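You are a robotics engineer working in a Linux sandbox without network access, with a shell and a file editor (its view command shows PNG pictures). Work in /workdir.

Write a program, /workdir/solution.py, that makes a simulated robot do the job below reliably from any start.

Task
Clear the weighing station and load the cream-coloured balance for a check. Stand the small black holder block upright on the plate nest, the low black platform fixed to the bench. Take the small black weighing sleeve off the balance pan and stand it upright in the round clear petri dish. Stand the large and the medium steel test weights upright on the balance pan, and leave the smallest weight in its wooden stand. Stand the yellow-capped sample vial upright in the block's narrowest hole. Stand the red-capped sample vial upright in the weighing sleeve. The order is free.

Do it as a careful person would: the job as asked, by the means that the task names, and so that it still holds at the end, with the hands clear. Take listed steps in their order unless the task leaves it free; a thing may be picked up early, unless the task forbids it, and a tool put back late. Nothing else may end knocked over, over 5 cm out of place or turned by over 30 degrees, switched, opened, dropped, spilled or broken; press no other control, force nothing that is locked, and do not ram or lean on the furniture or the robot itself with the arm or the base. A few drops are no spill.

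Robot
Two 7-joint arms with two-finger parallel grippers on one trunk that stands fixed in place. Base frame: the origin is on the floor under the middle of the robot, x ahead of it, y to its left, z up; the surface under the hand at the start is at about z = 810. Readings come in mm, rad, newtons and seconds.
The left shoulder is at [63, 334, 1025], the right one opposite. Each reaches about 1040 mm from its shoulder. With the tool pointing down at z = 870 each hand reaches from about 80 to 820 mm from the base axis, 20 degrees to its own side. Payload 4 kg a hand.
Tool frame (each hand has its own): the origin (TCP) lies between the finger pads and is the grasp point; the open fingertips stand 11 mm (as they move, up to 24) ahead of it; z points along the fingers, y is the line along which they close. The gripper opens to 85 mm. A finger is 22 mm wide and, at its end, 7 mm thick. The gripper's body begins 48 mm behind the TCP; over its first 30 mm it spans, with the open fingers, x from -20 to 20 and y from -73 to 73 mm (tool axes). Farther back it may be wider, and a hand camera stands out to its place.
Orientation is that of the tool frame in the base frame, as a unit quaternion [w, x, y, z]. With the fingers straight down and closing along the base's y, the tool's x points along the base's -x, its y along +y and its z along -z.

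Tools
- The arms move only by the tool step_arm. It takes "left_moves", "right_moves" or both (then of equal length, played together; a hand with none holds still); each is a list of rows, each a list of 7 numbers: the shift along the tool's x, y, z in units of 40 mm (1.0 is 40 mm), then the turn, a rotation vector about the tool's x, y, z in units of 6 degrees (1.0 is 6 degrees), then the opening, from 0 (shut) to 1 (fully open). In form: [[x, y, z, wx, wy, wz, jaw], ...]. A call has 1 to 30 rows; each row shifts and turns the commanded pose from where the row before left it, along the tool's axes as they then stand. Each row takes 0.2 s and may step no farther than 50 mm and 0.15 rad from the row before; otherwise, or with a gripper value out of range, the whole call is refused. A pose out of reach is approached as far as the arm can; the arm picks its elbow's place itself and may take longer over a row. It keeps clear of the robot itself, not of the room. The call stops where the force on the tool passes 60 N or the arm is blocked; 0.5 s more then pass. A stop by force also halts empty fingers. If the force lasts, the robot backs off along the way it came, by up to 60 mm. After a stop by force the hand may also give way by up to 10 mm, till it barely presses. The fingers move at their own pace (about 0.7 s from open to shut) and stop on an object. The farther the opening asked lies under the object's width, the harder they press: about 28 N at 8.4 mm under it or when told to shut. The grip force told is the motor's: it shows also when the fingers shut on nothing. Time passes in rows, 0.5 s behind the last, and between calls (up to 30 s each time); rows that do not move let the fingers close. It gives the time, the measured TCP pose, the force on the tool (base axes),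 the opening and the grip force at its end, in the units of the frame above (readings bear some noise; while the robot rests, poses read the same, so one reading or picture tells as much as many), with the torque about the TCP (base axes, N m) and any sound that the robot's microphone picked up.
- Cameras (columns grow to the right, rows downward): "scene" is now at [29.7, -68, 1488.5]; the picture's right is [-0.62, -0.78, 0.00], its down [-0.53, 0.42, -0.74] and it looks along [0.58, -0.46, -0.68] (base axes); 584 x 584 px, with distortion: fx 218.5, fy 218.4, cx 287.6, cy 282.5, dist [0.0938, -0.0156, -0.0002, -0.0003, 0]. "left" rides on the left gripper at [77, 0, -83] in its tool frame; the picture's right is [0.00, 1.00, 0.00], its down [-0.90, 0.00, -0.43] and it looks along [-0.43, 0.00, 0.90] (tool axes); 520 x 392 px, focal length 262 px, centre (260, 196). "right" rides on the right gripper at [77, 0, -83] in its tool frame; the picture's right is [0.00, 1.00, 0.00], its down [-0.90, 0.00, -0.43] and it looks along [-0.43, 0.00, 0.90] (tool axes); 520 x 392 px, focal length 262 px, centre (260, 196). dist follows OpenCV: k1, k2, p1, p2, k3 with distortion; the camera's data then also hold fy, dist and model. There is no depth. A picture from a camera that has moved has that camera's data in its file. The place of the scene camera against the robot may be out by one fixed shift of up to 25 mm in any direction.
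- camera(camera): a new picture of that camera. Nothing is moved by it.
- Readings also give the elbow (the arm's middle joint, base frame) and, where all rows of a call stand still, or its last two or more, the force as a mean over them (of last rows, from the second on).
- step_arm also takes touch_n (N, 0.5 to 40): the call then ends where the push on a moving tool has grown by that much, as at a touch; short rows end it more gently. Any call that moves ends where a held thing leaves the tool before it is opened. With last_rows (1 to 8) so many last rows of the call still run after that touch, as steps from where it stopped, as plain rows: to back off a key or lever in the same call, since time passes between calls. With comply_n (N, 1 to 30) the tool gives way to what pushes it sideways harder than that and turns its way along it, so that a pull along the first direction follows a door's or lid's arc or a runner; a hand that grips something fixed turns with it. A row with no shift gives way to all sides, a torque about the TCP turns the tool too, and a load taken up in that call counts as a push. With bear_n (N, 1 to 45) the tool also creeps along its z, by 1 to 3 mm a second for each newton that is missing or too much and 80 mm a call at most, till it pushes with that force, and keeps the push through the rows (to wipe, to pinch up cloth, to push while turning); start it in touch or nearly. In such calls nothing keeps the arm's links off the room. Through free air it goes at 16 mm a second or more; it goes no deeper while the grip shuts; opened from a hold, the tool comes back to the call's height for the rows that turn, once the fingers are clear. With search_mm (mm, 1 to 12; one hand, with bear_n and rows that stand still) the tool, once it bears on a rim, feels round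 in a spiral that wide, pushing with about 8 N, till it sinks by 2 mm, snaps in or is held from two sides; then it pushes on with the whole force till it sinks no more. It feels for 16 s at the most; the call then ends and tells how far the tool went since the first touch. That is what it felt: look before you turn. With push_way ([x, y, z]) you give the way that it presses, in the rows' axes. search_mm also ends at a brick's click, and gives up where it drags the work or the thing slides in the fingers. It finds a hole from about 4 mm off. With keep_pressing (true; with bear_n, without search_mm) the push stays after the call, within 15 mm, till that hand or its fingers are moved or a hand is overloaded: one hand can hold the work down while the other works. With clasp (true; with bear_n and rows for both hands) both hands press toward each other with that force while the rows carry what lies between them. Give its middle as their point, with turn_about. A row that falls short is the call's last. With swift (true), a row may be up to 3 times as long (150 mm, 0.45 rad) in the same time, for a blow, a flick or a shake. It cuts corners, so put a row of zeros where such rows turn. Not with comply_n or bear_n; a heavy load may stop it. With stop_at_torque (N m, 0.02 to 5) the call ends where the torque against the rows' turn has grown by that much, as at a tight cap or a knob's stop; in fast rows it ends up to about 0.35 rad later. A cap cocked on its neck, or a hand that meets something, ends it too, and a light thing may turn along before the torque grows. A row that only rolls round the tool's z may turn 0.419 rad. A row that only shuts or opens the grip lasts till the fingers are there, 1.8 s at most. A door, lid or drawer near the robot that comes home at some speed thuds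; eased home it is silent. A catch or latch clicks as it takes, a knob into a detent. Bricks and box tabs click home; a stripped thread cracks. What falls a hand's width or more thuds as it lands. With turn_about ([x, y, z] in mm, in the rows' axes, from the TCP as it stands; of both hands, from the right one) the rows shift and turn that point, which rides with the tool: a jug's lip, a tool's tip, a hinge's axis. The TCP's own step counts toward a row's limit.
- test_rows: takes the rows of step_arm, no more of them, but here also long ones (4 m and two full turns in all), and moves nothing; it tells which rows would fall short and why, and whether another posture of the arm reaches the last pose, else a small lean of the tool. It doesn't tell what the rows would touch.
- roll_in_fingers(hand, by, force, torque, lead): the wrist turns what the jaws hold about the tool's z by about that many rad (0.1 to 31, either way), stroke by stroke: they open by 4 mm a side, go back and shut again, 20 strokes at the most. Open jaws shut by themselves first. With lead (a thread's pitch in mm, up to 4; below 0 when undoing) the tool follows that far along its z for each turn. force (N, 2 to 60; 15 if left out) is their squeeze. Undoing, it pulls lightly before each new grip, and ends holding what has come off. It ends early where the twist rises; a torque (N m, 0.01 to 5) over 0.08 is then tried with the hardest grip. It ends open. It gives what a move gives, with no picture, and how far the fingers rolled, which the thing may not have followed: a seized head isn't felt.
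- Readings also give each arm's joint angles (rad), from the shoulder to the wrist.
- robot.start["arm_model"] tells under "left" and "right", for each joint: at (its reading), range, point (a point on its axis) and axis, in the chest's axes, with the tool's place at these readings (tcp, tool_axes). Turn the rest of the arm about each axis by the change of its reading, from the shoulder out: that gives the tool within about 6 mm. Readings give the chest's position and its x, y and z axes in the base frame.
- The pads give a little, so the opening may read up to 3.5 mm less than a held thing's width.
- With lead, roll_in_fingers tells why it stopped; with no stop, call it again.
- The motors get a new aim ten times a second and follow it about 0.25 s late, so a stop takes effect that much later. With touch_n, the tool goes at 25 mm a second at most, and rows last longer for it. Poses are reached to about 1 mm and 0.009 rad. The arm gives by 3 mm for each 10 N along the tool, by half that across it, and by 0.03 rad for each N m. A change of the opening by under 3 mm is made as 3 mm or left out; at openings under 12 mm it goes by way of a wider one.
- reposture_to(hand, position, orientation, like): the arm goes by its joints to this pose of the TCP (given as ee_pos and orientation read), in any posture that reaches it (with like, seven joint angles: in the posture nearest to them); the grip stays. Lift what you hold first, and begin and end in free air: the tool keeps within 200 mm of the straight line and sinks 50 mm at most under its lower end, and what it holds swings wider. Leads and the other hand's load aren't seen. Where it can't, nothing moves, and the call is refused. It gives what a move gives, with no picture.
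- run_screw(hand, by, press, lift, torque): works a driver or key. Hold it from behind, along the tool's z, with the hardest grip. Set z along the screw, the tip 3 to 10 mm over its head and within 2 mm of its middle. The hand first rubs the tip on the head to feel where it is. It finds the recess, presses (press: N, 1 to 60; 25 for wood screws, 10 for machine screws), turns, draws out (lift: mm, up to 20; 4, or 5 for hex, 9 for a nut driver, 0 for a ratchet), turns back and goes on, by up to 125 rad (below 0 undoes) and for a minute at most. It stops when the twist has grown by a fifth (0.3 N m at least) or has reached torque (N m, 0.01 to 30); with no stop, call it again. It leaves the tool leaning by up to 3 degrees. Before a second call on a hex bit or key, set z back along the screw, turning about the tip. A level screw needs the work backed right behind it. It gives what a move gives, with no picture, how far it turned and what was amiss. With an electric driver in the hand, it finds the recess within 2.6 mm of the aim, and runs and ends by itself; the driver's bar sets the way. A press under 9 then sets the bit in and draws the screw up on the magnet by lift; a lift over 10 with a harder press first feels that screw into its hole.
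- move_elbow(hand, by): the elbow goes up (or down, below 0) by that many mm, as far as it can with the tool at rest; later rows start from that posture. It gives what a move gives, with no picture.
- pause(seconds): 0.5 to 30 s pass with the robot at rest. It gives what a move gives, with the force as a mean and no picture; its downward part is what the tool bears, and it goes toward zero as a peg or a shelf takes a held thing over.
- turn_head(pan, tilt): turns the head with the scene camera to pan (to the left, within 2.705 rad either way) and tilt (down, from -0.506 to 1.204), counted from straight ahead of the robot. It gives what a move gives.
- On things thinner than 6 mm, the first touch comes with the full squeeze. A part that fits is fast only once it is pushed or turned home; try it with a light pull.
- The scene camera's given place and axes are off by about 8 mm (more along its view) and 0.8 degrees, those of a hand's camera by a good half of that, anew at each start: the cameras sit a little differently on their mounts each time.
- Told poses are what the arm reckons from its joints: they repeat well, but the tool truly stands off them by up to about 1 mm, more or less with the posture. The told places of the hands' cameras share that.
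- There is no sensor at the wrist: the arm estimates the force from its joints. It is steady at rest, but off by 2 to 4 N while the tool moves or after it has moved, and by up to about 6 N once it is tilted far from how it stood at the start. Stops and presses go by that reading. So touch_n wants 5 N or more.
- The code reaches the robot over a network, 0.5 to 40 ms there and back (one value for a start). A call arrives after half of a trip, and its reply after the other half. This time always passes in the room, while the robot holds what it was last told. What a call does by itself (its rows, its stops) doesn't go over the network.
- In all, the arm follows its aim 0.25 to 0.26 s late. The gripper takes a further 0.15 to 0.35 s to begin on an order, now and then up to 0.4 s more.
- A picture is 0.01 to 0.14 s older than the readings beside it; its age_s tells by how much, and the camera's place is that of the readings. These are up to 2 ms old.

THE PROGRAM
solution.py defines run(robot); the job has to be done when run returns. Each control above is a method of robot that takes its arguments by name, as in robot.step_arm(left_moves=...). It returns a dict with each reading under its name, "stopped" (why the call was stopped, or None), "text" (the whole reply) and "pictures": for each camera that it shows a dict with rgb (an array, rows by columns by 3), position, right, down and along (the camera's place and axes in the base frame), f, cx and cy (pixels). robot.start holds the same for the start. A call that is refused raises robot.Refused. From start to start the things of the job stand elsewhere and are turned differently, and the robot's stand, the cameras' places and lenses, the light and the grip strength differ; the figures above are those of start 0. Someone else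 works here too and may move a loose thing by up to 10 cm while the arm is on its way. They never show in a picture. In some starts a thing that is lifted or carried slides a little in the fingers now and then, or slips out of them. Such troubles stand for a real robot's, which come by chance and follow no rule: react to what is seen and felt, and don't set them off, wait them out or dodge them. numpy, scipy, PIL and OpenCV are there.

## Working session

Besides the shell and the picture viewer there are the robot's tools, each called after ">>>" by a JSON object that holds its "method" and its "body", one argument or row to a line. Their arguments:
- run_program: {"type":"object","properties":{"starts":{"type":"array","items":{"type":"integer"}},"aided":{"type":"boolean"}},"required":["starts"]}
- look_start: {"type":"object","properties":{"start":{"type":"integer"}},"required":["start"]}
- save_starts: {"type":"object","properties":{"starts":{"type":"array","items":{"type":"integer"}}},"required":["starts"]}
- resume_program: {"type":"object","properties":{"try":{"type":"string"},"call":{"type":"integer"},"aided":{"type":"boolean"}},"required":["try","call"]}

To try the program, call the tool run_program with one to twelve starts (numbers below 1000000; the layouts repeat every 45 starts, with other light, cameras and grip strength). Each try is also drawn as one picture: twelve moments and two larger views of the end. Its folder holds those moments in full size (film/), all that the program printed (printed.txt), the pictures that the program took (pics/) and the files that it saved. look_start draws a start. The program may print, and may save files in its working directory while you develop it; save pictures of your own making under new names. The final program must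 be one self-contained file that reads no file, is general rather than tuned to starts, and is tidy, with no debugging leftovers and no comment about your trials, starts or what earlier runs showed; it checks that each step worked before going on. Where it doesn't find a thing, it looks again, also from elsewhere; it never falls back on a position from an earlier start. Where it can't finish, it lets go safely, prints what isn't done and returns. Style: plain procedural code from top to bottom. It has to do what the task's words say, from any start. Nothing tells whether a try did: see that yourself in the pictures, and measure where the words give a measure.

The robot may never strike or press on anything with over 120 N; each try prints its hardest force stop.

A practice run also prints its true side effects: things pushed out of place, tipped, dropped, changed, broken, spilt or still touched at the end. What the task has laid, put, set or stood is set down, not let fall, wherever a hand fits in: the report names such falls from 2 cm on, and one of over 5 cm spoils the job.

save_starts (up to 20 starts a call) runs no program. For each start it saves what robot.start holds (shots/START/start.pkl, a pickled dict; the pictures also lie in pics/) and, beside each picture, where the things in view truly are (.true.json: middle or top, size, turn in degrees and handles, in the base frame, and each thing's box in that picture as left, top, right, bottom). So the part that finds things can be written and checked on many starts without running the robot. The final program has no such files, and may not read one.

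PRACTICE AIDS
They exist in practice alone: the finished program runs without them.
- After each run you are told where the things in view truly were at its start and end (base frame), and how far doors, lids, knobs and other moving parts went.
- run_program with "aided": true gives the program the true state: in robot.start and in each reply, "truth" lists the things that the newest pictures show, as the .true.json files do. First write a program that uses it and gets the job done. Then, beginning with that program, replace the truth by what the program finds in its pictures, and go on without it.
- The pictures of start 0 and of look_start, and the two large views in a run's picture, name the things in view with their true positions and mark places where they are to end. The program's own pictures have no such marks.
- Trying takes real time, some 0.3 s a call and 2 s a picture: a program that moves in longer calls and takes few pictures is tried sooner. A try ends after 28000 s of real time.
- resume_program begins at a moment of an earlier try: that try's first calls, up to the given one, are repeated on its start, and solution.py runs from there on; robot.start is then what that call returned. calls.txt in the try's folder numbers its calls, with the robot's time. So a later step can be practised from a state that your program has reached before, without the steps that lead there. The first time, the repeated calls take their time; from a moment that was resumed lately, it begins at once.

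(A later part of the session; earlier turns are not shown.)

```bash
cd /workdir; cat > /tmp/tab2.py <<'E'
import json,pickle,glob,os
import numpy as np
import matplotlib
E
python3 /tmp/tab2.py; pip list 2>/dev/null | head -50; cat > /tmp/tab2.py <<'E'
import json,pickle,glob,os
import numpy as np, cv2
img=np.full((1000,1100,3),255,np.uint8)
def P(p): return (int(750-p[1]),int(650-p[0]))
col={'vial holder block':(0,0,0),'petri dish':(255,150,0),'hundred gram test weight':(120,120,120),'fifty gram test weight':(0,160,0),'sample vial':(0,0,255),'weighing sleeve':(255,0,255)}
other={}
for s in range(45):
    T={}
    for c in ['scene','right','left']:
        for t in json.load(open(f'shots/{s}/pics/000_{c}.true.json'))['things']:
            p=tuple(t.get('centre',t.get('top')))
            T[(t['name'],p)]=t
    n=[t for k,t in T.items() if k[0]=='plate nest'][0]
    a=np.radians(n['yaw']); R=np.array([[np.cos(a),np.sin(a)],[-np.sin(a),np.cos(a)]]); o=np.array(n['top'][:2])
    for (name,p),t in T.items():
        q=R@(np.array(p[:2])-o)
        if name in col: cv2.circle(img,P(q),int(max(t['size'][:2])/2),col[name],1)
        elif name=='holder block narrow hole':
            b=[t for k,t in T.items() if k[0]=='vial holder block']
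            if b:
                b=b[0]; d=np.array(p[:2])-b['centre'][:2]; ab=np.radians(b['yaw'])
                print(s,'hole in block',np.round(np.array([[np.cos(ab),np.sin(ab)],[-np.sin(ab),np.cos(ab)]])@d,1),b['size'],t['size'])
        else:
            other.setdefault((name,tuple(np.round(q/5)*5),p[2]),t)
            cv2.circle(img,P(q),3,(0,100,200),-1)
    print(s,'robot at',np.round(R@(-o)),n['yaw'])
    cv2.drawMarker(img,P(R@(-o)),(255,0,0))
for k,t in other.items(): print(k,t)
for x in range(-400,700,100): cv2.line(img,P((x,-400)),P((x,800)),(220,220,220)); cv2.putText(img,str(x),P((x,740)),0,0.4,(0,0,0))
for y in range(-400,800,100): cv2.line(img,P((-400,y)),P((700,y)),(220,220,220)); cv2.putText(img,str(y),P((630,y)),0,0.4,(0,0,0))
cv2.imwrite('/tmp/map.png',img)
E
python3 /tmp/tab2.py
```

```text
0 hole in block [-12.3  13.1] [46.0, 51.0, 53.0] [16.0, 16.0]
0 robot at [-447.  716.] 0.0
1 hole in block [-12.3  12.8] [46.0, 51.0, 53.0] [16.0, 16.0]
1 robot at [-396.  716.] 45.0
2 hole in block [-12.1  13.9] [46.0, 51.0, 53.0] [16.0, 16.0]
2 robot at [-446.  716.] 0.0
3 hole in block [-12.4  13.6] [46.0, 51.0, 53.0] [16.0, 16.0]
3 robot at [-396.  716.] 45.0
4 hole in block [-12.8  14.2] [46.0, 51.0, 53.0] [16.0, 16.0]
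4 robot at [-346.  716.] 45.0
5 hole in block [-12.6  13.8] [46.0, 51.0, 53.0] [16.0, 16.0]
5 robot at [-397.  766.] 45.0
6 hole in block [-12.8  13.8] [46.0, 51.0, 53.0] [16.0, 16.0]
6 robot at [-447.  765.] 90.0
7 hole in block [-12.5  13. ] [46.0, 51.0, 53.0] [16.0, 16.0]
7 robot at [-446.  766.] 45.0
8 hole in block [-13.  13.] [46.0, 51.0, 53.0] [16.0, 16.0]
8 robot at [-446.  766.] 0.0
9 hole in block [-12.8  13.8] [46.0, 51.0, 53.0] [16.0, 16.0]
9 robot at [-446.  716.] 0.0
10 hole in block [-12.6  12.7] [46.0, 51.0, 53.0] [16.0, 16.0]
10 robot at [-346.  765.] 45.0
11 hole in block [-12.7  13.4] [46.0, 51.0, 53.0] [16.0, 16.0]
11 robot at [-396.  716.] 0.0
12 hole in block [-12.6  13.7] [46.0, 51.0, 53.0] [16.0, 16.0]
12 robot at [-397.  766.] 45.0
13 hole in block [-12.3  13.5] [46.0, 51.0, 53.0] [16.0, 16.0]
13 robot at [-396.  766.] 0.0
14 hole in block [-12.5  13.8] [46.0, 51.0, 53.0] [16.0, 16.0]
14 robot at [-396.  716.] 0.0
15 hole in block [-12.2  12.8] [46.0, 51.0, 53.0] [16.0, 16.0]
15 robot at [-447.  716.] 45.0
16 hole in block [-12.1  13.8] [46.0, 51.0, 53.0] [16.0, 16.0]
16 robot at [-397.  765.] 90.0
17 hole in block [-12.6  13.2] [46.0, 51.0, 53.0] [16.0, 16.0]
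17 robot at [-346.  716.] 0.0
18 hole in block [-12.5  13.4] [46.0, 51.0, 53.0] [16.0, 16.0]
18 robot at [-396.  716.] 0.0
19 hole in block [-12.7  13.3] [46.0, 51.0, 53.0] [16.0, 16.0]
19 robot at [-396.  716.] 0.0
20 hole in block [-12.3  14. ] [46.0, 51.0, 53.0] [16.0, 16.0]
20 robot at [-446.  716.] 0.0
21 hole in block [-12.3  13. ] [46.0, 51.0, 53.0] [16.0, 16.0]
21 robot at [-396.  716.] 45.0
22 hole in block [-11.9  13.1] [46.0, 51.0, 53.0] [16.0, 16.0]
22 robot at [-346.  716.] 45.0
23 hole in block [-12.9  13.8] [46.0, 51.0, 53.0] [16.0, 16.0]
23 robot at [-346.  716.] 0.0
24 hole in block [-12.7  13.3] [46.0, 51.0, 53.0] [16.0, 16.0]
24 robot at [-396.  716.] 0.0
25 hole in block [-12.4  13.5] [46.0, 51.0, 53.0] [16.0, 16.0]
25 robot at [-346.  716.] 0.0
26 hole in block [-12.2  13.8] [46.0, 51.0, 53.0] [16.0, 16.0]
26 robot at [-346.  716.] 0.0
27 hole in block [-12.3  14. ] [46.0, 51.0, 53.0] [16.0, 16.0]
27 robot at [-396.  716.] 45.0
28 hole in block [-12.4  13.1] [46.0, 51.0, 53.0] [16.0, 16.0]
28 robot at [-447.  716.] 45.0
29 hole in block [-12.6  13.2] [46.0, 51.0, 53.0] [16.0, 16.0]
29 robot at [-146.  865.] 45.0
30 hole in block [-12.3  14.4] [46.0, 51.0, 53.0] [16.0, 16.0]
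30 robot at [-397.  766.] 45.0
31 hole in block [-12.2  13.8] [46.0, 51.0, 53.0] [16.0, 16.0]
31 robot at [-396.  716.] 45.0
32 hole in block [-12.1  13.8] [46.0, 51.0, 53.0] [16.0, 16.0]
32 robot at [-396.  716.] 0.0
33 hole in block [-12.1  13.7] [46.0, 51.0, 53.0] [16.0, 16.0]
33 robot at [-396.  716.] 0.0
34 hole in block [-12.8  14.4] [46.0, 51.0, 53.0] [16.0, 16.0]
34 robot at [-346.  765.] 45.0
35 hole in block [-12.9  13.8] [46.0, 51.0, 53.0] [16.0, 16.0]
35 robot at [-346.  716.] 45.0
36 hole in block [-12.6  13.8] [46.0, 51.0, 53.0] [16.0, 16.0]
36 robot at [-396.  716.] 0.0
37 hole in block [-12.   13.4] [46.0, 51.0, 53.0] [16.0, 16.0]
37 robot at [-396.  716.] 0.0
38 hole in block [-12.   13.4] [46.0, 51.0, 53.0] [16.0, 16.0]
38 robot at [-397.  765.] 90.0
39 hole in block [-12.8  13. ] [46.0, 51.0, 53.0] [16.0, 16.0]
39 robot at [-346.  765.] 45.0
40 hole in block [-12.7  13.3] [46.0, 51.0, 53.0] [16.0, 16.0]
40 robot at [-396.  716.] 45.0
41 hole in block [-13.   12.7] [46.0, 51.0, 53.0] [16.0, 16.0]
41 robot at [-396.  716.] 45.0
42 hole in block [-12.3  13.1] [46.0, 51.0, 53.0] [16.0, 16.0]
42 robot at [-396.  716.] 45.0
43 hole in block [-12.2  13.3] [46.0, 51.0, 53.0] [16.0, 16.0]
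43 robot at [-396.  716.] 0.0
44 hole in block [-12.3  13.4] [46.0, 51.0, 53.0] [16.0, 16.0]
44 robot at [-396.  716.] 45.0
('plate nest', (np.float64(0.0), np.float64(0.0)), 839.0) {'name': 'plate nest', 'top': [447.0, -716.0, 839.0], 'size': [129.0, 87.0], 'yaw': 0.0}
('weighing pan', (np.float64(295.0), np.float64(465.0)), 868.0) {'name': 'weighing pan', 'top': [742.0, -253.0, 868.0], 'size': [80.0, 64.0], 'yaw': 0.0, 'box': [92, 253, 152, 299]}
('vial cap', (np.float64(85.0), np.float64(525.0)), 946.0) {'name': 'vial cap', 'centre': [534.0, -193.0, 946.0], 'size': [15.0, 15.0, 10.0], 'yaw': -114.0, 'tilt': 0, 'foot_top_z': [941.0, 950.0], 'box': [78, 148, 103, 168]}
('vial cap', (np.float64(65.0), np.float64(525.0)), 946.0) {'name': 'vial cap', 'centre': [514.0, -193.0, 946.0], 'size': [15.0, 15.0, 10.0], 'yaw': -89.0, 'tilt': 0, 'foot_top_z': [941.0, 950.0], 'box': [70, 124, 96, 145]}
('vial cap', (np.float64(45.0), np.float64(525.0)), 946.0) {'name': 'vial cap', 'centre': [494.0, -193.0, 946.0], 'size': [15.0, 15.0, 10.0], 'yaw': -58.0, 'tilt': 0, 'foot_top_z': [941.0, 950.0], 'box': [62, 99, 89, 120]}
('vial cap', (np.float64(25.0), np.float64(525.0)), 946.0) {'name': 'vial cap', 'centre': [474.0, -193.0, 946.0], 'size': [15.0, 15.0, 10.0], 'yaw': -53.0, 'tilt': 0, 'foot_top_z': [941.0, 950.0], 'box': [53, 70, 82, 92]}
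('vial cap', (np.float64(85.0), np.float64(505.0)), 946.0) {'name': 'vial cap', 'centre': [534.0, -213.0, 946.0], 'size': [15.0, 15.0, 10.0], 'yaw': -136.0, 'tilt': 0, 'foot_top_z': [941.0, 950.0], 'box': [54, 148, 79, 169]}
('glass vial', (np.float64(85.0), np.float64(525.0)), 926.0) {'name': 'glass vial', 'centre': [534.0, -193.0, 926.0], 'size': [15.0, 15.0, 45.0], 'yaw': -114.0, 'tilt': 0, 'foot_top_z': [904.0, 949.0], 'box': [91, 144, 110, 162]}
('weighing pan', (np.float64(295.0), np.float64(460.0)), 868.0) {'name': 'weighing pan', 'top': [668.0, 310.0, 868.0], 'size': [80.0, 64.0], 'yaw': 45.0, 'box': [245, 243, 313, 300]}
('vial cap', (np.float64(90.0), np.float64(525.0)), 946.0) {'name': 'vial cap', 'centre': [478.0, 206.0, 946.0], 'size': [15.0, 15.0, 10.0], 'yaw': -69.0, 'tilt': 0, 'foot_top_z': [941.0, 950.0], 'box': [169, 167, 188, 185]}
('vial cap', (np.float64(70.0), np.float64(525.0)), 946.0) {'name': 'vial cap', 'centre': [465.0, 192.0, 946.0], 'size': [15.0, 15.0, 10.0], 'yaw': -44.0, 'tilt': 0, 'foot_top_z': [941.0, 950.0], 'box': [151, 152, 171, 171]}
('vial cap', (np.float64(90.0), np.float64(500.0)), 946.0) {'name': 'vial cap', 'centre': [493.0, 191.0, 946.0], 'size': [15.0, 15.0, 10.0], 'yaw': -91.0, 'tilt': 0, 'foot_top_z': [941.0, 950.0], 'box': [156, 181, 175, 200]}
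('vial cap', (np.float64(50.0), np.float64(520.0)), 946.0) {'name': 'vial cap', 'centre': [451.0, 177.0, 946.0], 'size': [15.0, 15.0, 10.0], 'yaw': -13.0, 'tilt': 0, 'foot_top_z': [941.0, 950.0], 'box': [131, 137, 153, 156]}
('vial cap', (np.float64(90.0), np.float64(485.0)), 946.0) {'name': 'vial cap', 'centre': [507.0, 178.0, 946.0], 'size': [15.0, 15.0, 10.0], 'yaw': -120.0, 'tilt': 0, 'foot_top_z': [941.0, 950.0], 'box': [144, 195, 163, 213]}
('glass vial', (np.float64(90.0), np.float64(525.0)), 926.0) {'name': 'glass vial', 'centre': [478.0, 206.0, 926.0], 'size': [15.0, 15.0, 45.0], 'yaw': -69.0, 'tilt': 0, 'foot_top_z': [904.0, 949.0], 'box': [176, 162, 192, 176]}
('vial cap', (np.float64(10.0), np.float64(525.0)), 946.0) {'name': 'vial cap', 'centre': [454.0, -193.0, 946.0], 'size': [15.0, 15.0, 10.0], 'yaw': 165.0, 'tilt': 0, 'foot_top_z': [941.0, 950.0], 'box': [104, 173, 131, 196]}
('vial cap', (np.float64(-10.0), np.float64(525.0)), 946.0) {'name': 'vial cap', 'centre': [434.0, -193.0, 946.0], 'size': [15.0, 15.0, 10.0], 'yaw': -30.0, 'tilt': 0, 'foot_top_z': [941.0, 950.0], 'box': [97, 147, 125, 171]}
('vial cap', (np.float64(30.0), np.float64(525.0)), 946.0) {'name': 'vial cap', 'centre': [474.0, -193.0, 946.0], 'size': [15.0, 15.0, 10.0], 'yaw': -53.0, 'tilt': 0, 'foot_top_z': [941.0, 950.0], 'box': [111, 197, 136, 219]}
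('vial cap', (np.float64(50.0), np.float64(525.0)), 946.0) {'name': 'vial cap', 'centre': [494.0, -193.0, 946.0], 'size': [15.0, 15.0, 10.0], 'yaw': -58.0, 'tilt': 0, 'foot_top_z': [941.0, 950.0], 'box': [117, 219, 141, 240]}
('glass vial', (np.float64(10.0), np.float64(525.0)), 926.0) {'name': 'glass vial', 'centre': [454.0, -193.0, 926.0], 'size': [15.0, 15.0, 45.0], 'yaw': 165.0, 'tilt': 0, 'foot_top_z': [904.0, 949.0], 'box': [116, 167, 138, 186]}
('vial cap', (np.float64(90.0), np.float64(480.0)), 946.0) {'name': 'vial cap', 'centre': [472.0, 142.0, 946.0], 'size': [15.0, 15.0, 10.0], 'yaw': -120.0, 'tilt': 0, 'foot_top_z': [941.0, 950.0], 'box': [216, 208, 233, 226]}
('vial cap', (np.float64(5.0), np.float64(525.0)), 946.0) {'name': 'vial cap', 'centre': [457.0, 114.0, 946.0], 'size': [15.0, 15.0, 10.0], 'yaw': -150.0, 'tilt': 0, 'foot_top_z': [941.0, 950.0], 'box': [157, 183, 171, 197]}
('vial cap', (np.float64(-15.0), np.float64(525.0)), 946.0) {'name': 'vial cap', 'centre': [443.0, 100.0, 946.0], 'size': [15.0, 15.0, 10.0], 'yaw': 15.0, 'tilt': 0, 'foot_top_z': [941.0, 950.0], 'box': [144, 173, 159, 187]}
('vial cap', (np.float64(45.0), np.float64(460.0)), 946.0) {'name': 'vial cap', 'centre': [303.0, 494.0, 946.0], 'size': [15.0, 15.0, 10.0], 'yaw': -72.0, 'tilt': 0, 'foot_top_z': [941.0, 950.0], 'box': [247, 65, 262, 82]}
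('vial cap', (np.float64(65.0), np.float64(460.0)), 946.0) {'name': 'vial cap', 'centre': [303.0, 514.0, 946.0], 'size': [15.0, 15.0, 10.0], 'yaw': -76.0, 'tilt': 0, 'foot_top_z': [941.0, 950.0], 'box': [267, 64, 283, 82]}
('vial cap', (np.float64(25.0), np.float64(460.0)), 946.0) {'name': 'vial cap', 'centre': [303.0, 474.0, 946.0], 'size': [15.0, 15.0, 10.0], 'yaw': -118.0, 'tilt': 0, 'foot_top_z': [941.0, 950.0], 'box': [226, 65, 242, 82]}
('vial cap', (np.float64(85.0), np.float64(460.0)), 946.0) {'name': 'vial cap', 'centre': [303.0, 534.0, 946.0], 'size': [15.0, 15.0, 10.0], 'yaw': -161.0, 'tilt': 0, 'foot_top_z': [941.0, 950.0], 'box': [287, 64, 303, 82]}
('vial cap', (np.float64(5.0), np.float64(460.0)), 946.0) {'name': 'vial cap', 'centre': [303.0, 454.0, 946.0], 'size': [15.0, 15.0, 10.0], 'yaw': 142.0, 'tilt': 0, 'foot_top_z': [941.0, 950.0], 'box': [205, 64, 222, 82]}
('vial cap', (np.float64(25.0), np.float64(480.0)), 946.0) {'name': 'vial cap', 'centre': [283.0, 474.0, 946.0], 'size': [15.0, 15.0, 10.0], 'yaw': 83.0, 'tilt': 0, 'foot_top_z': [941.0, 950.0], 'box': [224, 40, 241, 59]}
('vial cap', (np.float64(10.0), np.float64(465.0)), 946.0) {'name': 'vial cap', 'centre': [454.0, -303.0, 946.0], 'size': [15.0, 15.0, 10.0], 'yaw': 52.0, 'tilt': 0, 'foot_top_z': [941.0, 950.0], 'box': [0, 137, 15, 153]}
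('vial cap', (np.float64(30.0), np.float64(465.0)), 946.0) {'name': 'vial cap', 'centre': [474.0, -303.0, 946.0], 'size': [15.0, 15.0, 10.0], 'yaw': 152.0, 'tilt': 0, 'foot_top_z': [941.0, 950.0], 'box': [1, 155, 22, 170]}
('glass vial', (np.float64(-10.0), np.float64(115.0)), 962.0) {'name': 'glass vial', 'centre': [437.0, -649.0, 962.0], 'size': [15.0, 15.0, 45.0], 'yaw': 30.0, 'tilt': 0, 'foot_top_z': [940.0, 985.0]}
('vial cap', (np.float64(50.0), np.float64(465.0)), 946.0) {'name': 'vial cap', 'centre': [494.0, -303.0, 946.0], 'size': [15.0, 15.0, 10.0], 'yaw': -162.0, 'tilt': 0, 'foot_top_z': [941.0, 950.0], 'box': [9, 172, 30, 187]}
('vial cap', (np.float64(-10.0), np.float64(485.0)), 946.0) {'name': 'vial cap', 'centre': [434.0, -283.0, 946.0], 'size': [15.0, 15.0, 10.0], 'yaw': 145.0, 'tilt': 0, 'foot_top_z': [941.0, 950.0], 'box': [4, 118, 26, 134]}
('vial cap', (np.float64(10.0), np.float64(485.0)), 946.0) {'name': 'vial cap', 'centre': [454.0, -283.0, 946.0], 'size': [15.0, 15.0, 10.0], 'yaw': -90.0, 'tilt': 0, 'foot_top_z': [941.0, 950.0], 'box': [12, 137, 34, 153]}
('rear clamp jaw', (np.float64(-10.0), np.float64(140.0)), 925.0) {'name': 'rear clamp jaw', 'centre': [437.0, -577.0, 925.0], 'moves': 'slides', 'axis': [0.0, 1.0, 0.0], 'now': -1.1, 'shut_open': [-1.0, 3.0]}
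('vial cap', (np.float64(90.0), np.float64(505.0)), 946.0) {'name': 'vial cap', 'centre': [534.0, -213.0, 946.0], 'size': [15.0, 15.0, 10.0], 'yaw': -136.0, 'tilt': 0, 'foot_top_z': [941.0, 950.0], 'box': [48, 151, 74, 171]}
('vial cap', (np.float64(70.0), np.float64(520.0)), 946.0) {'name': 'vial cap', 'centre': [465.0, 121.0, 946.0], 'size': [15.0, 15.0, 10.0], 'yaw': -44.0, 'tilt': 0, 'foot_top_z': [941.0, 950.0], 'box': [215, 181, 231, 198]}
('vial cap', (np.float64(5.0), np.float64(520.0)), 946.0) {'name': 'vial cap', 'centre': [422.0, 78.0, 946.0], 'size': [15.0, 15.0, 10.0], 'yaw': -150.0, 'tilt': 0, 'foot_top_z': [941.0, 950.0], 'box': [165, 139, 184, 157]}
('glass vial', (np.float64(-10.0), np.float64(525.0)), 926.0) {'name': 'glass vial', 'centre': [384.0, -193.0, 926.0], 'size': [15.0, 15.0, 45.0], 'yaw': -30.0, 'tilt': 0, 'foot_top_z': [904.0, 949.0], 'box': [63, 171, 87, 191]}
('front clamp jaw', (np.float64(-10.0), np.float64(95.0)), 925.0) {'name': 'front clamp jaw', 'centre': [387.0, -670.0, 925.0], 'moves': 'slides', 'axis': [0.0, -1.0, 0.0], 'now': -1.1, 'shut_open': [-1.0, 3.0]}
('air hose', (np.float64(45.0), np.float64(230.0)), 838.0) {'name': 'air hose', 'centre': [442.0, -536.0, 838.0], 'corners': [[506.0, -490.0, 798.0], [379.0, -586.0, 857.0], [379.0, -600.0, 856.0], [507.0, -491.0, 805.0]], 'top_z': 857.0, 'box': [0, 186, 38, 202]}
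('vial clamp module', (np.float64(-10.0), np.float64(125.0)), 875.0) {'name': 'vial clamp module', 'centre': [387.0, -642.0, 875.0], 'size': [36.0, 80.0, 130.0], 'yaw': 0.0, 'tilt': 0, 'foot_top_z': [810.0, 939.0]}
('clamp sensor lead', (np.float64(30.0), np.float64(230.0)), 821.0) {'name': 'clamp sensor lead', 'centre': [426.0, -485.0, 821.0], 'corners': [[493.0, -433.0, 807.0], [379.0, -536.0, 838.0], [383.0, -565.0, 845.0], [493.0, -433.0, 797.0]], 'top_z': 845.0, 'box': [0, 116, 26, 142]}
('vial cap', (np.float64(85.0), np.float64(480.0)), 946.0) {'name': 'vial cap', 'centre': [283.0, 484.0, 946.0], 'size': [15.0, 15.0, 10.0], 'yaw': -75.0, 'tilt': 0, 'foot_top_z': [941.0, 950.0], 'box': [237, 70, 258, 93]}
('vial cap', (np.float64(85.0), np.float64(500.0)), 946.0) {'name': 'vial cap', 'centre': [263.0, 484.0, 946.0], 'size': [15.0, 15.0, 10.0], 'yaw': -46.0, 'tilt': 0, 'foot_top_z': [941.0, 950.0], 'box': [236, 39, 257, 64]}
('vial cap', (np.float64(-10.0), np.float64(505.0)), 946.0) {'name': 'vial cap', 'centre': [434.0, -213.0, 946.0], 'size': [15.0, 15.0, 10.0], 'yaw': -11.0, 'tilt': 0, 'foot_top_z': [941.0, 950.0], 'box': [87, 210, 107, 227]}
('vial cap', (np.float64(-15.0), np.float64(500.0)), 946.0) {'name': 'vial cap', 'centre': [458.0, 156.0, 946.0], 'size': [15.0, 15.0, 10.0], 'yaw': 34.0, 'tilt': 0, 'foot_top_z': [941.0, 950.0], 'box': [164, 200, 177, 213]}
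('vial cap', (np.float64(-15.0), np.float64(480.0)), 946.0) {'name': 'vial cap', 'centre': [436.0, 36.0, 946.0], 'size': [15.0, 15.0, 10.0], 'yaw': -170.0, 'tilt': 0, 'foot_top_z': [941.0, 950.0], 'box': [90, 167, 109, 183]}
('vial cap', (np.float64(25.0), np.float64(520.0)), 946.0) {'name': 'vial cap', 'centre': [436.0, 92.0, 946.0], 'size': [15.0, 15.0, 10.0], 'yaw': -8.0, 'tilt': 0, 'foot_top_z': [941.0, 950.0], 'box': [149, 171, 170, 191]}Traceback (most recent call last):
  File "/tmp/tab2.py", line 3, in <module>
    import matplotlib
ModuleNotFoundError: No module named 'matplotlib'
```

View /tmp/map.png

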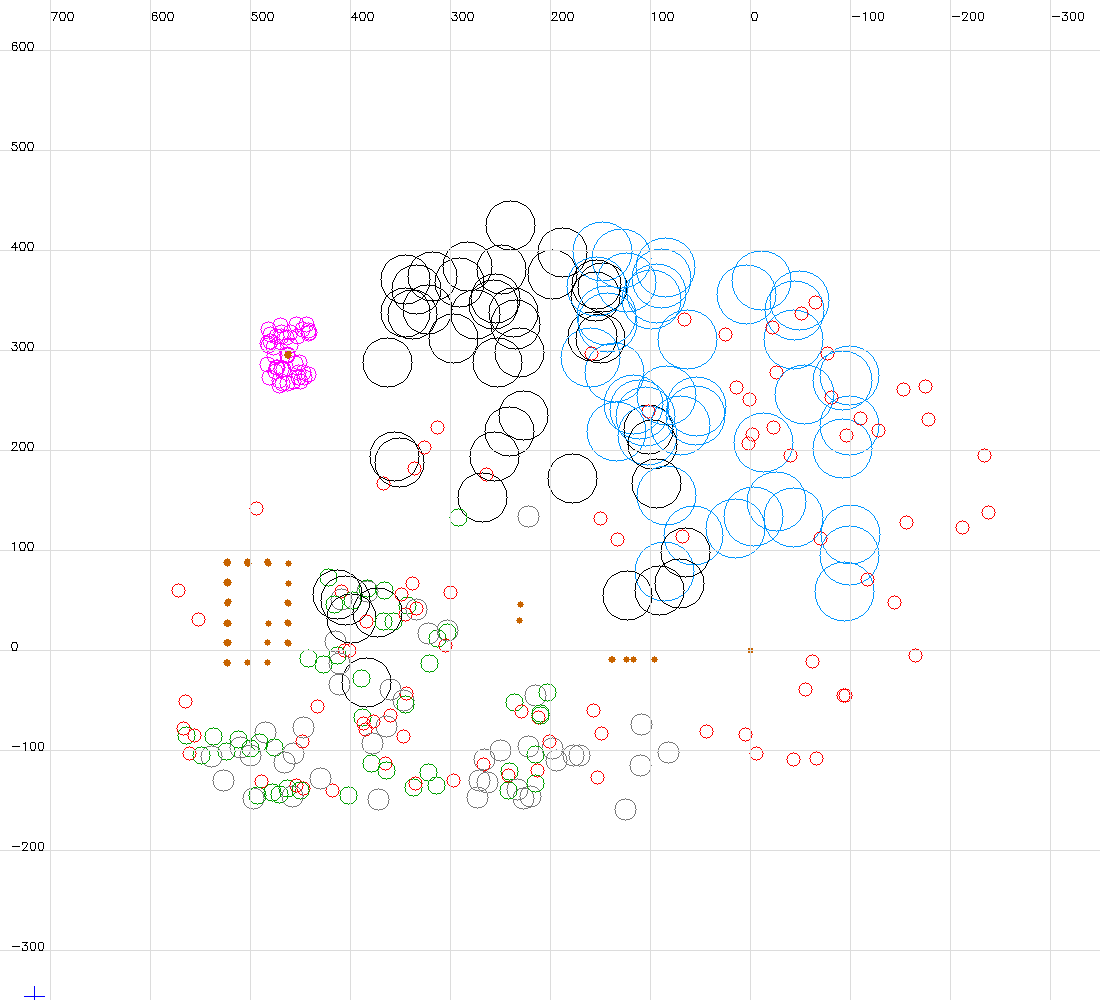

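```bash
cd /workdir; python3 -c "
from PIL import Image
W=Image.new('RGB',(584*3,584*2))
for i,s in enumerate([1,6,29,12,38,37]):
    W.paste(Image.open(f'shots/{s}/pics/000_scene.png'),(584*(i%3),584*(i//3)))
W.save('/tmp/m1.png')
W=Image.new('RGB',(520*3,392*4))
for i,s in enumerate([1,6,29,12,38,37]):
    W.paste(Image.open(f'shots/{s}/pics/000_left.png'),(520*(i%3),392*(i//3*2)))
    W.paste(Image.open(f'shots/{s}/pics/000_right.png'),(520*(i%3),392*(i//3*2+1)))
W.save('/tmp/m2.png')
"
```

```text
(no output)
```

View /tmp/m1.png

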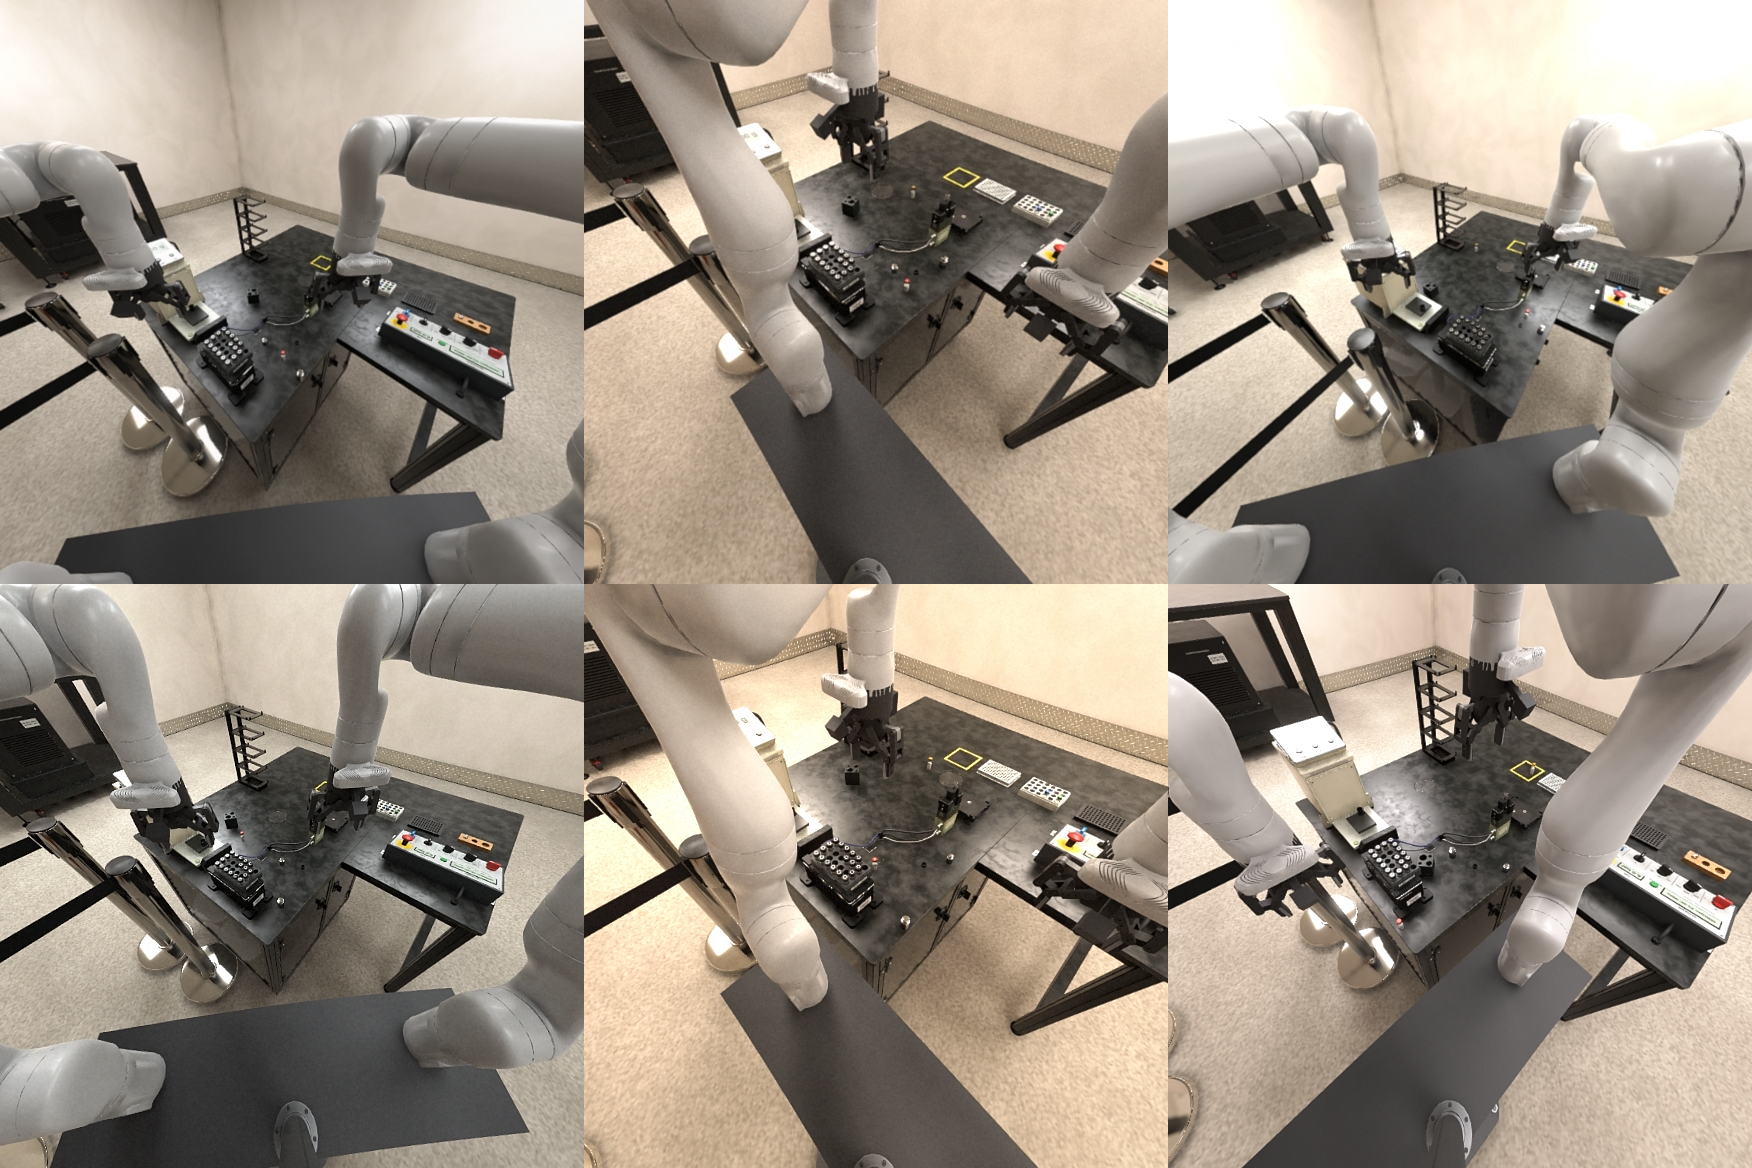

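View /tmp/m2.png

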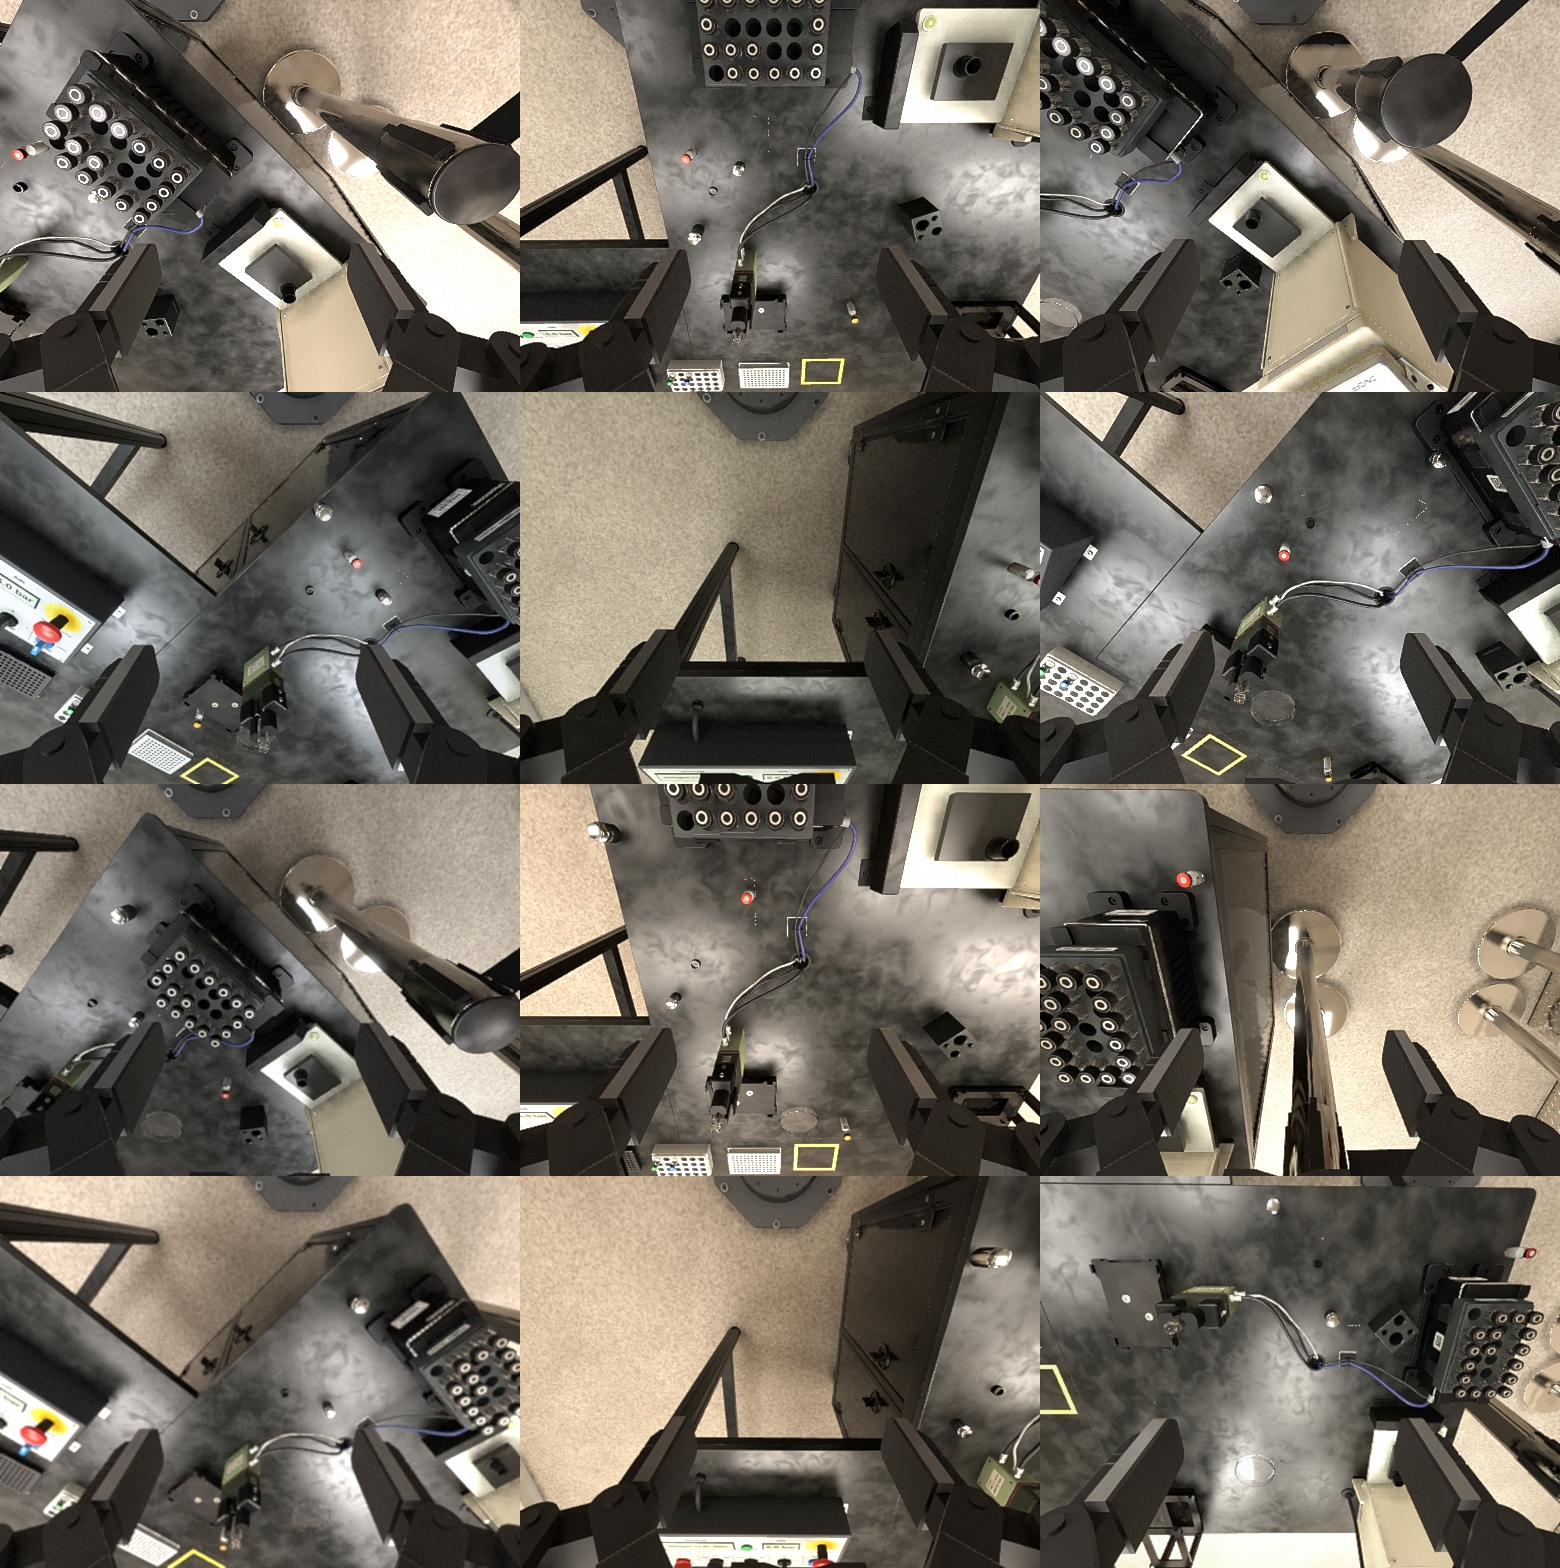

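```bash
mkdir -p /workdir/dev; cd /workdir; cat > dev/layouts.py <<'E'
import json,pickle,numpy as np
def layout(s):
    T={}
    for c in ['scene','right','left']:
        for t in json.load(open(f'/workdir/shots/{s}/pics/000_{c}.true.json'))['things']:
            p=tuple(t.get('centre',t.get('top')))
            T[(t['name'],p)]=t
    L={}
    short={'vial holder block':'block','plate nest':'nest','weighing pan':'pan','weighing sleeve':'sleeve','petri dish':'dish','hundred gram test weight':'w100','fifty gram test weight':'w50'}
    n=[t for k,t in T.items() if k[0]=='plate nest'][0]
    a=np.radians(n['yaw']); R=np.array([[np.cos(a),np.sin(a)],[-np.sin(a),np.cos(a)]]); o=np.array(n['top'][:2])
    vs=[]
    for (name,p),t in T.items():
        if name in short: L[short[name]]=(np.array(p),t['yaw'])
        if name=='sample vial': vs.append(np.array(p))
    vs.sort(key=lambda p:(R@(p[:2]-o))[1]-0.8*(R@(p[:2]-o))[0])
    if len(vs)==2: L['yellow']=(vs[0],0); L['red']=(vs[1],0)
    elif len(vs)==1: L['red']=(vs[0],0)
    return L
E
cat > /tmp/r.py <<'E'
import sys; sys.path.insert(0,'/workdir/dev')
from layouts import *
def tilt(p,z,side):
    r=np.hypot(p[0]-60,p[1]-330*side)
    for t in range(0,91):
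        a=np.radians(t)
        if np.hypot(r-309.5*np.sin(a),z+309.5*np.cos(a)-1025)<728: return '%2d'%t
    return '--'
Z=dict(block=855,nest=885,sleeve=890,dish=838,w100=842,w50=838,pan=900,yellow=852,red=852)
for s in range(45):
    L=layout(s)
    print('%2d'%s,'%2d'%L['nest'][1],' '.join('%s %s/%s'%(k,tilt(L[k][0],Z[k],1),tilt(L[k][0],Z[k],-1)) if k in L else k+'   ?  ' for k in Z))
E
python3 /tmp/r.py
```

```text
 0  0 block --/18 nest --/ 0 sleeve 36/ 0 dish --/12 w100  0/ 0 w50  6/ 0 pan 36/ 0 yellow --/ 0 red  0/ 0
 1 45 block 10/25 nest 39/ 5 sleeve  0/39 dish 56/28 w100  0/ 0 w50  0/ 0 pan  0/33 yellow 53/ 9 red  0/ 0
 2  0 block --/ 7 nest --/ 0 sleeve 40/ 1 dish --/ 0 w100 11/ 0 w50  7/ 0 pan 36/ 0 yellow --/24 red  0/ 0
 3 45 block 28/-- nest 39/ 5 sleeve  0/33 dish 48/-- w100  0/ 0 w50  0/ 0 pan  0/33 yellow 61/39 red  0/12
 4 45 block 28/43 nest 38/ 0 sleeve  0/23 dish 22/ 0 w100  0/ 0 w50  0/ 0 pan  0/24 yellow 38/ 0 red  0/ 0
 5 45 block 25/46 nest 51/11 sleeve  0/37 dish 39/38 w100  0/ 0 w50  0/ 0 pan  0/33 yellow --/35 red  0/ 0
 6 90 block  0/-- nest  2/-- sleeve  0/-- dish 10/-- w100  0/25 w50  0/26 pan  0/-- yellow 11/-- red  0/12
 7 45 block 29/67 nest 53/18 sleeve  0/46 dish 37/41 w100  0/ 0 w50  1/ 0 pan  0/44 yellow 29/21 red  0/ 0
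 8  0 block --/17 nest --/ 0 sleeve 51/ 0 dish --/ 0 w100  0/ 0 w50  0/ 0 pan 43/ 0 yellow --/11 red 28/ 0
 9  0 block 36/ 0 nest --/ 0 sleeve 31/ 0 dish --/ 0 w100 34/ 0 w50 18/ 0 pan 36/ 0 yellow   ?   red 21/ 0
10 45 block 30/ 1 nest 49/ 4 sleeve  0/21 dish 48/52 w100  0/ 0 w50  0/ 0 pan  0/24 yellow 22/ 7 red  1/ 0
11  0 block --/ 0 nest --/ 0 sleeve 25/ 0 dish --/11 w100  0/ 0 w50 27/ 0 pan 29/ 0 yellow --/ 0 red 42/ 0
12 45 block 20/46 nest 51/11 sleeve  0/28 dish 39/33 w100  0/ 0 w50  0/ 0 pan  0/33 yellow --/34 red  3/21
13  0 block --/ 0 nest --/ 0 sleeve 38/ 0 dish   ?   w100 68/ 0 w50  0/ 0 pan 36/ 0 yellow --/ 0 red 15/ 0
14  0 block 60/ 0 nest --/ 0 sleeve 27/ 0 dish --/10 w100 23/ 0 w50  0/ 0 pan 29/ 0 yellow --/ 8 red  9/ 0
15 45 block 22/-- nest 41/13 sleeve  0/39 dish 45/47 w100  0/ 0 w50  0/ 0 pan  0/44 yellow 36/ 0 red  0/ 0
16 90 block  0/-- nest  1/68 sleeve  0/-- dish 19/-- w100  0/ 8 w50  0/25 pan  0/-- yellow  0/28 red  0/ 2
17  0 block  6/ 0 nest --/ 0 sleeve 28/ 0 dish --/ 3 w100 34/ 0 w50  0/ 0 pan 22/ 0 yellow --/ 6 red  0/ 0
18  0 block  3/ 0 nest --/ 0 sleeve 28/ 0 dish --/10 w100   ?   w50 20/ 0 pan 29/ 0 yellow   ?   red  0/ 0
19  0 block --/ 0 nest --/ 0 sleeve 23/ 0 dish --/17 w100 44/ 0 w50  0/ 0 pan 29/ 0 yellow --/ 0 red  0/ 0
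20  0 block 78/ 0 nest --/ 0 sleeve 37/ 2 dish --/ 8 w100 53/ 0 w50  9/ 0 pan 36/ 0 yellow --/ 1 red  7/ 0
21 45 block 28/45 nest 39/ 5 sleeve  0/28 dish 41/39 w100  0/ 0 w50  0/ 0 pan  0/33 yellow 69/56 red  0/ 0
22 45 block  6/25 nest 38/ 0 sleeve  0/27 dish 27/38 w100  0/ 0 w50  0/ 0 pan  0/24 yellow 50/46 red  0/ 0
23  0 block 45/ 0 nest --/ 0 sleeve 19/ 0 dish --/10 w100 32/ 0 w50  0/ 0 pan 22/ 0 yellow --/ 0 red 20/ 0
24  0 block  7/ 0 nest --/ 0 sleeve 32/ 0 dish --/ 0 w100 27/ 0 w50  0/ 0 pan 29/ 0 yellow --/ 8 red 16/ 0
25  0 block 56/ 0 nest --/ 0 sleeve 25/ 0 dish --/ 0 w100 21/ 0 w50 28/ 0 pan 22/ 0 yellow --/ 0 red 15/ 0
26  0 block 76/ 0 nest --/ 0 sleeve 19/ 0 dish --/ 0 w100  0/ 0 w50  0/ 0 pan 22/ 0 yellow --/ 9 red  0/ 0
27 45 block  7/37 nest 39/ 5 sleeve  0/28 dish 30/32 w100  0/ 0 w50  0/ 0 pan  0/33 yellow 48/59 red  8/ 0
28 45 block 17/26 nest 41/13 sleeve  0/38 dish 47/-- w100  0/ 0 w50  0/ 0 pan  0/44 yellow 36/44 red  0/ 0
29 45 block  5/ 1 nest --/ 0 sleeve  0/ 0 dish --/13 w100 22/ 0 w50  0/ 0 pan  0/ 0 yellow --/46 red 25/ 0
30 45 block 37/26 nest 51/11 sleeve  0/33 dish 35/44 w100  0/ 0 w50  0/ 0 pan  0/33 yellow --/34 red  0/ 0
31 45 block 29/45 nest 39/ 5 sleeve  0/29 dish 31/15 w100 20/ 0 w50  0/ 0 pan  0/33 yellow 52/47 red  0/ 0
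32  0 block --/ 0 nest --/ 0 sleeve 34/ 0 dish --/16 w100 21/ 0 w50 33/ 0 pan 29/ 0 yellow --/16 red 17/ 0
33  0 block 59/ 0 nest --/ 0 sleeve 25/ 0 dish --/12 w100  6/ 0 w50 21/ 0 pan 29/ 0 yellow --/ 0 red 24/ 0
34 45 block  2/ 2 nest 49/ 4 sleeve  0/20 dish 42/33 w100  0/ 0 w50  0/ 0 pan  0/24 yellow 78/39 red  0/ 8
35 45 block 23/45 nest 38/ 0 sleeve  0/25 dish 26/24 w100  0/ 0 w50  0/ 0 pan  0/24 yellow --/46 red  0/ 4
36  0 block 54/ 0 nest --/ 0 sleeve 28/ 0 dish --/ 0 w100  0/ 0 w50  7/ 0 pan 29/ 0 yellow --/19 red 30/ 0
37  0 block  6/ 0 nest --/ 0 sleeve 35/ 0 dish --/ 4 w100 20/ 0 w50 26/ 0 pan 29/ 0 yellow --/13 red  0/ 0
38 90 block  0/-- nest  1/68 sleeve  0/-- dish 20/-- w100  0/ 0 w50  0/14 pan  0/-- yellow 25/-- red  0/20
39 45 block 34/ 4 nest 49/ 4 sleeve  0/22 dish --/49 w100  0/ 0 w50  0/ 0 pan  0/24 yellow --/-- red  0/ 0
40 45 block  2/16 nest 39/ 5 sleeve  0/33 dish 33/51 w100  0/ 0 w50  0/ 0 pan  0/33 yellow 28/ 0 red  0/ 0
41 45 block  0/31 nest 39/ 5 sleeve  0/35 dish 40/21 w100  0/ 0 w50  0/ 4 pan  0/33 yellow 64/ 9 red  0/ 0
42 45 block  0/13 nest 39/ 5 sleeve  0/36 dish   ?   w100  0/ 0 w50  0/ 0 pan  0/33 yellow --/74 red  0/ 3
43  0 block --/ 3 nest --/ 0 sleeve 28/ 0 dish --/ 0 w100   ?   w50  0/ 0 pan 29/ 0 yellow --/ 8 red  0/ 0
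44 45 block  0/ 0 nest 39/ 5 sleeve  0/31 dish 39/-- w100 16/ 0 w50  0/ 0 pan  0/33 yellow 63/ 9 red  0/ 0
```

```bash
cd /workdir; cat > dev/base.py <<'E'
import numpy as np, cv2, pickle, time, os
from scipy.spatial.transform import Rotation as Rot

def quat_R(q): return Rot.from_quat([q[1],q[2],q[3],q[0]]).as_matrix()
def tool_R(heading, tilt, roll=0.0):
    """camera stands toward `heading` (deg); tool leans by tilt (deg) toward the camera's side"""
    h=np.radians(heading); t=np.radians(tilt)
    d=np.array([np.cos(h),np.sin(h),0]); up=np.array([0,0,1.])
    z=np.sin(t)*d-np.cos(t)*up; x=np.cos(t)*d+np.sin(t)*up
    return np.column_stack([x,np.cross(z,x),z])@Rot.from_rotvec([0,0,np.radians(roll)]).as_matrix()
class Dev:
    def __init__(s,robot):
        s.r=robot; s.last=robot.start; s.jaw={'left':1.,'right':1.}; s.log=[]
        s.cmd={h:s.pose(h) for h in ('left','right')}
    def pose(s,h): return np.array(s.last[h+'_ee_pos']),quat_R(s.last[h+'_orientation'])
    def move(s,h,p,R,jaw=None,step=45,turn=0.14,via=None,**kw):
        p0,R0=s.cmd[h]; p=np.array(p,float)
        if jaw is not None: s.jaw[h]=jaw
        w=Rot.from_matrix(R0.T@R).as_rotvec()
        n=int(max(1,np.ceil(np.linalg.norm(p-p0)/step),np.ceil(np.linalg.norm(w)/turn)))
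        rows=[]; Rc=R0
        for i in range(n):
            rows.append([*(Rc.T@(p-p0)/n/40),*(w/n/np.radians(6)),s.jaw[h]]); Rc=Rc@Rot.from_rotvec(w/n).as_matrix()
        rows=[[float(v) for v in r] for r in rows]
        for i in range(0,n,30):
            t=time.time(); s.last=s.r.step_arm(**{h+'_moves':rows[i:i+30]},**kw); dt=time.time()-t
            if s.last['stopped']: break
        pm,Rm=s.pose(h); err=np.linalg.norm(pm-p)
        print('move',h,np.round(p),'err',np.round(pm-p,1),np.round(Rot.from_matrix(R.T@Rm).as_rotvec(),3),'t',s.last['time'],'real %.1f'%dt,s.last['stopped'],'q',s.last[h+'_joint angles'],'elbow',s.last[h+'_elbow'],list(s.last.get('pictures',{})))
        s.cmd[h]=(p,R) if err<4 and not s.last['stopped'] else (pm,Rm)
        return s.last
    def snap(s,c,tag=''):
        t=time.time(); r=s.r.camera(camera=c); dt=time.time()-t
        d=dict(r['pictures'][c]); d['tag']=tag; d['cam']=c; d['truth']=r.get('truth')
        d['read']={k:v for k,v in s.last.items() if k not in('pictures','truth','arm_model')}
        s.log.append(d); print('snap',len(s.log)-1,c,tag,'real %.1f'%dt)
        return r
    def save(s,name='log.pkl'): pickle.dump(s.log,open(name,'wb'))
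E
cat dev/base.py > solution.py; cat >> solution.py <<'E'

def run(robot):
    d=Dev(robot); print(os.getcwd(), os.listdir('.'), os.cpu_count())
    print([k for k in robot.start], type(robot.start['truth']))
    d.move('left',[380,250,1200],tool_R(180,0))
    print(d.last['text']); print([k for k in d.last])
    r=d.snap('right'); print(r['text']); print([k for k in r])
    h='right'
    d.move(h,[330,-500,1200],tool_R(180,0))
    for p,hd,t in [([450,-750,1150],180,0),([500,-500,1180],180,0),([450,-260,1200],180,0),([450,-260,1200],180,-20),([550,-400,1200],230,-10),([600,-500,1150],270,0),([650,-500,1100],270,-25),
                   ([650,-500,1150],300,0),([650,-600,1100],360,20),([500,-700,1100],360,0),([450,-450,1150],360,0),([450,-250,1150],360,0),([600,-250,1200],360,20),([700,-253,1200],360,30)]:
        d.move(h,p,tool_R(hd,t)); d.snap(h,'survey')
    d.snap('scene')
    d.save()
E
```

```text
(no output)
```

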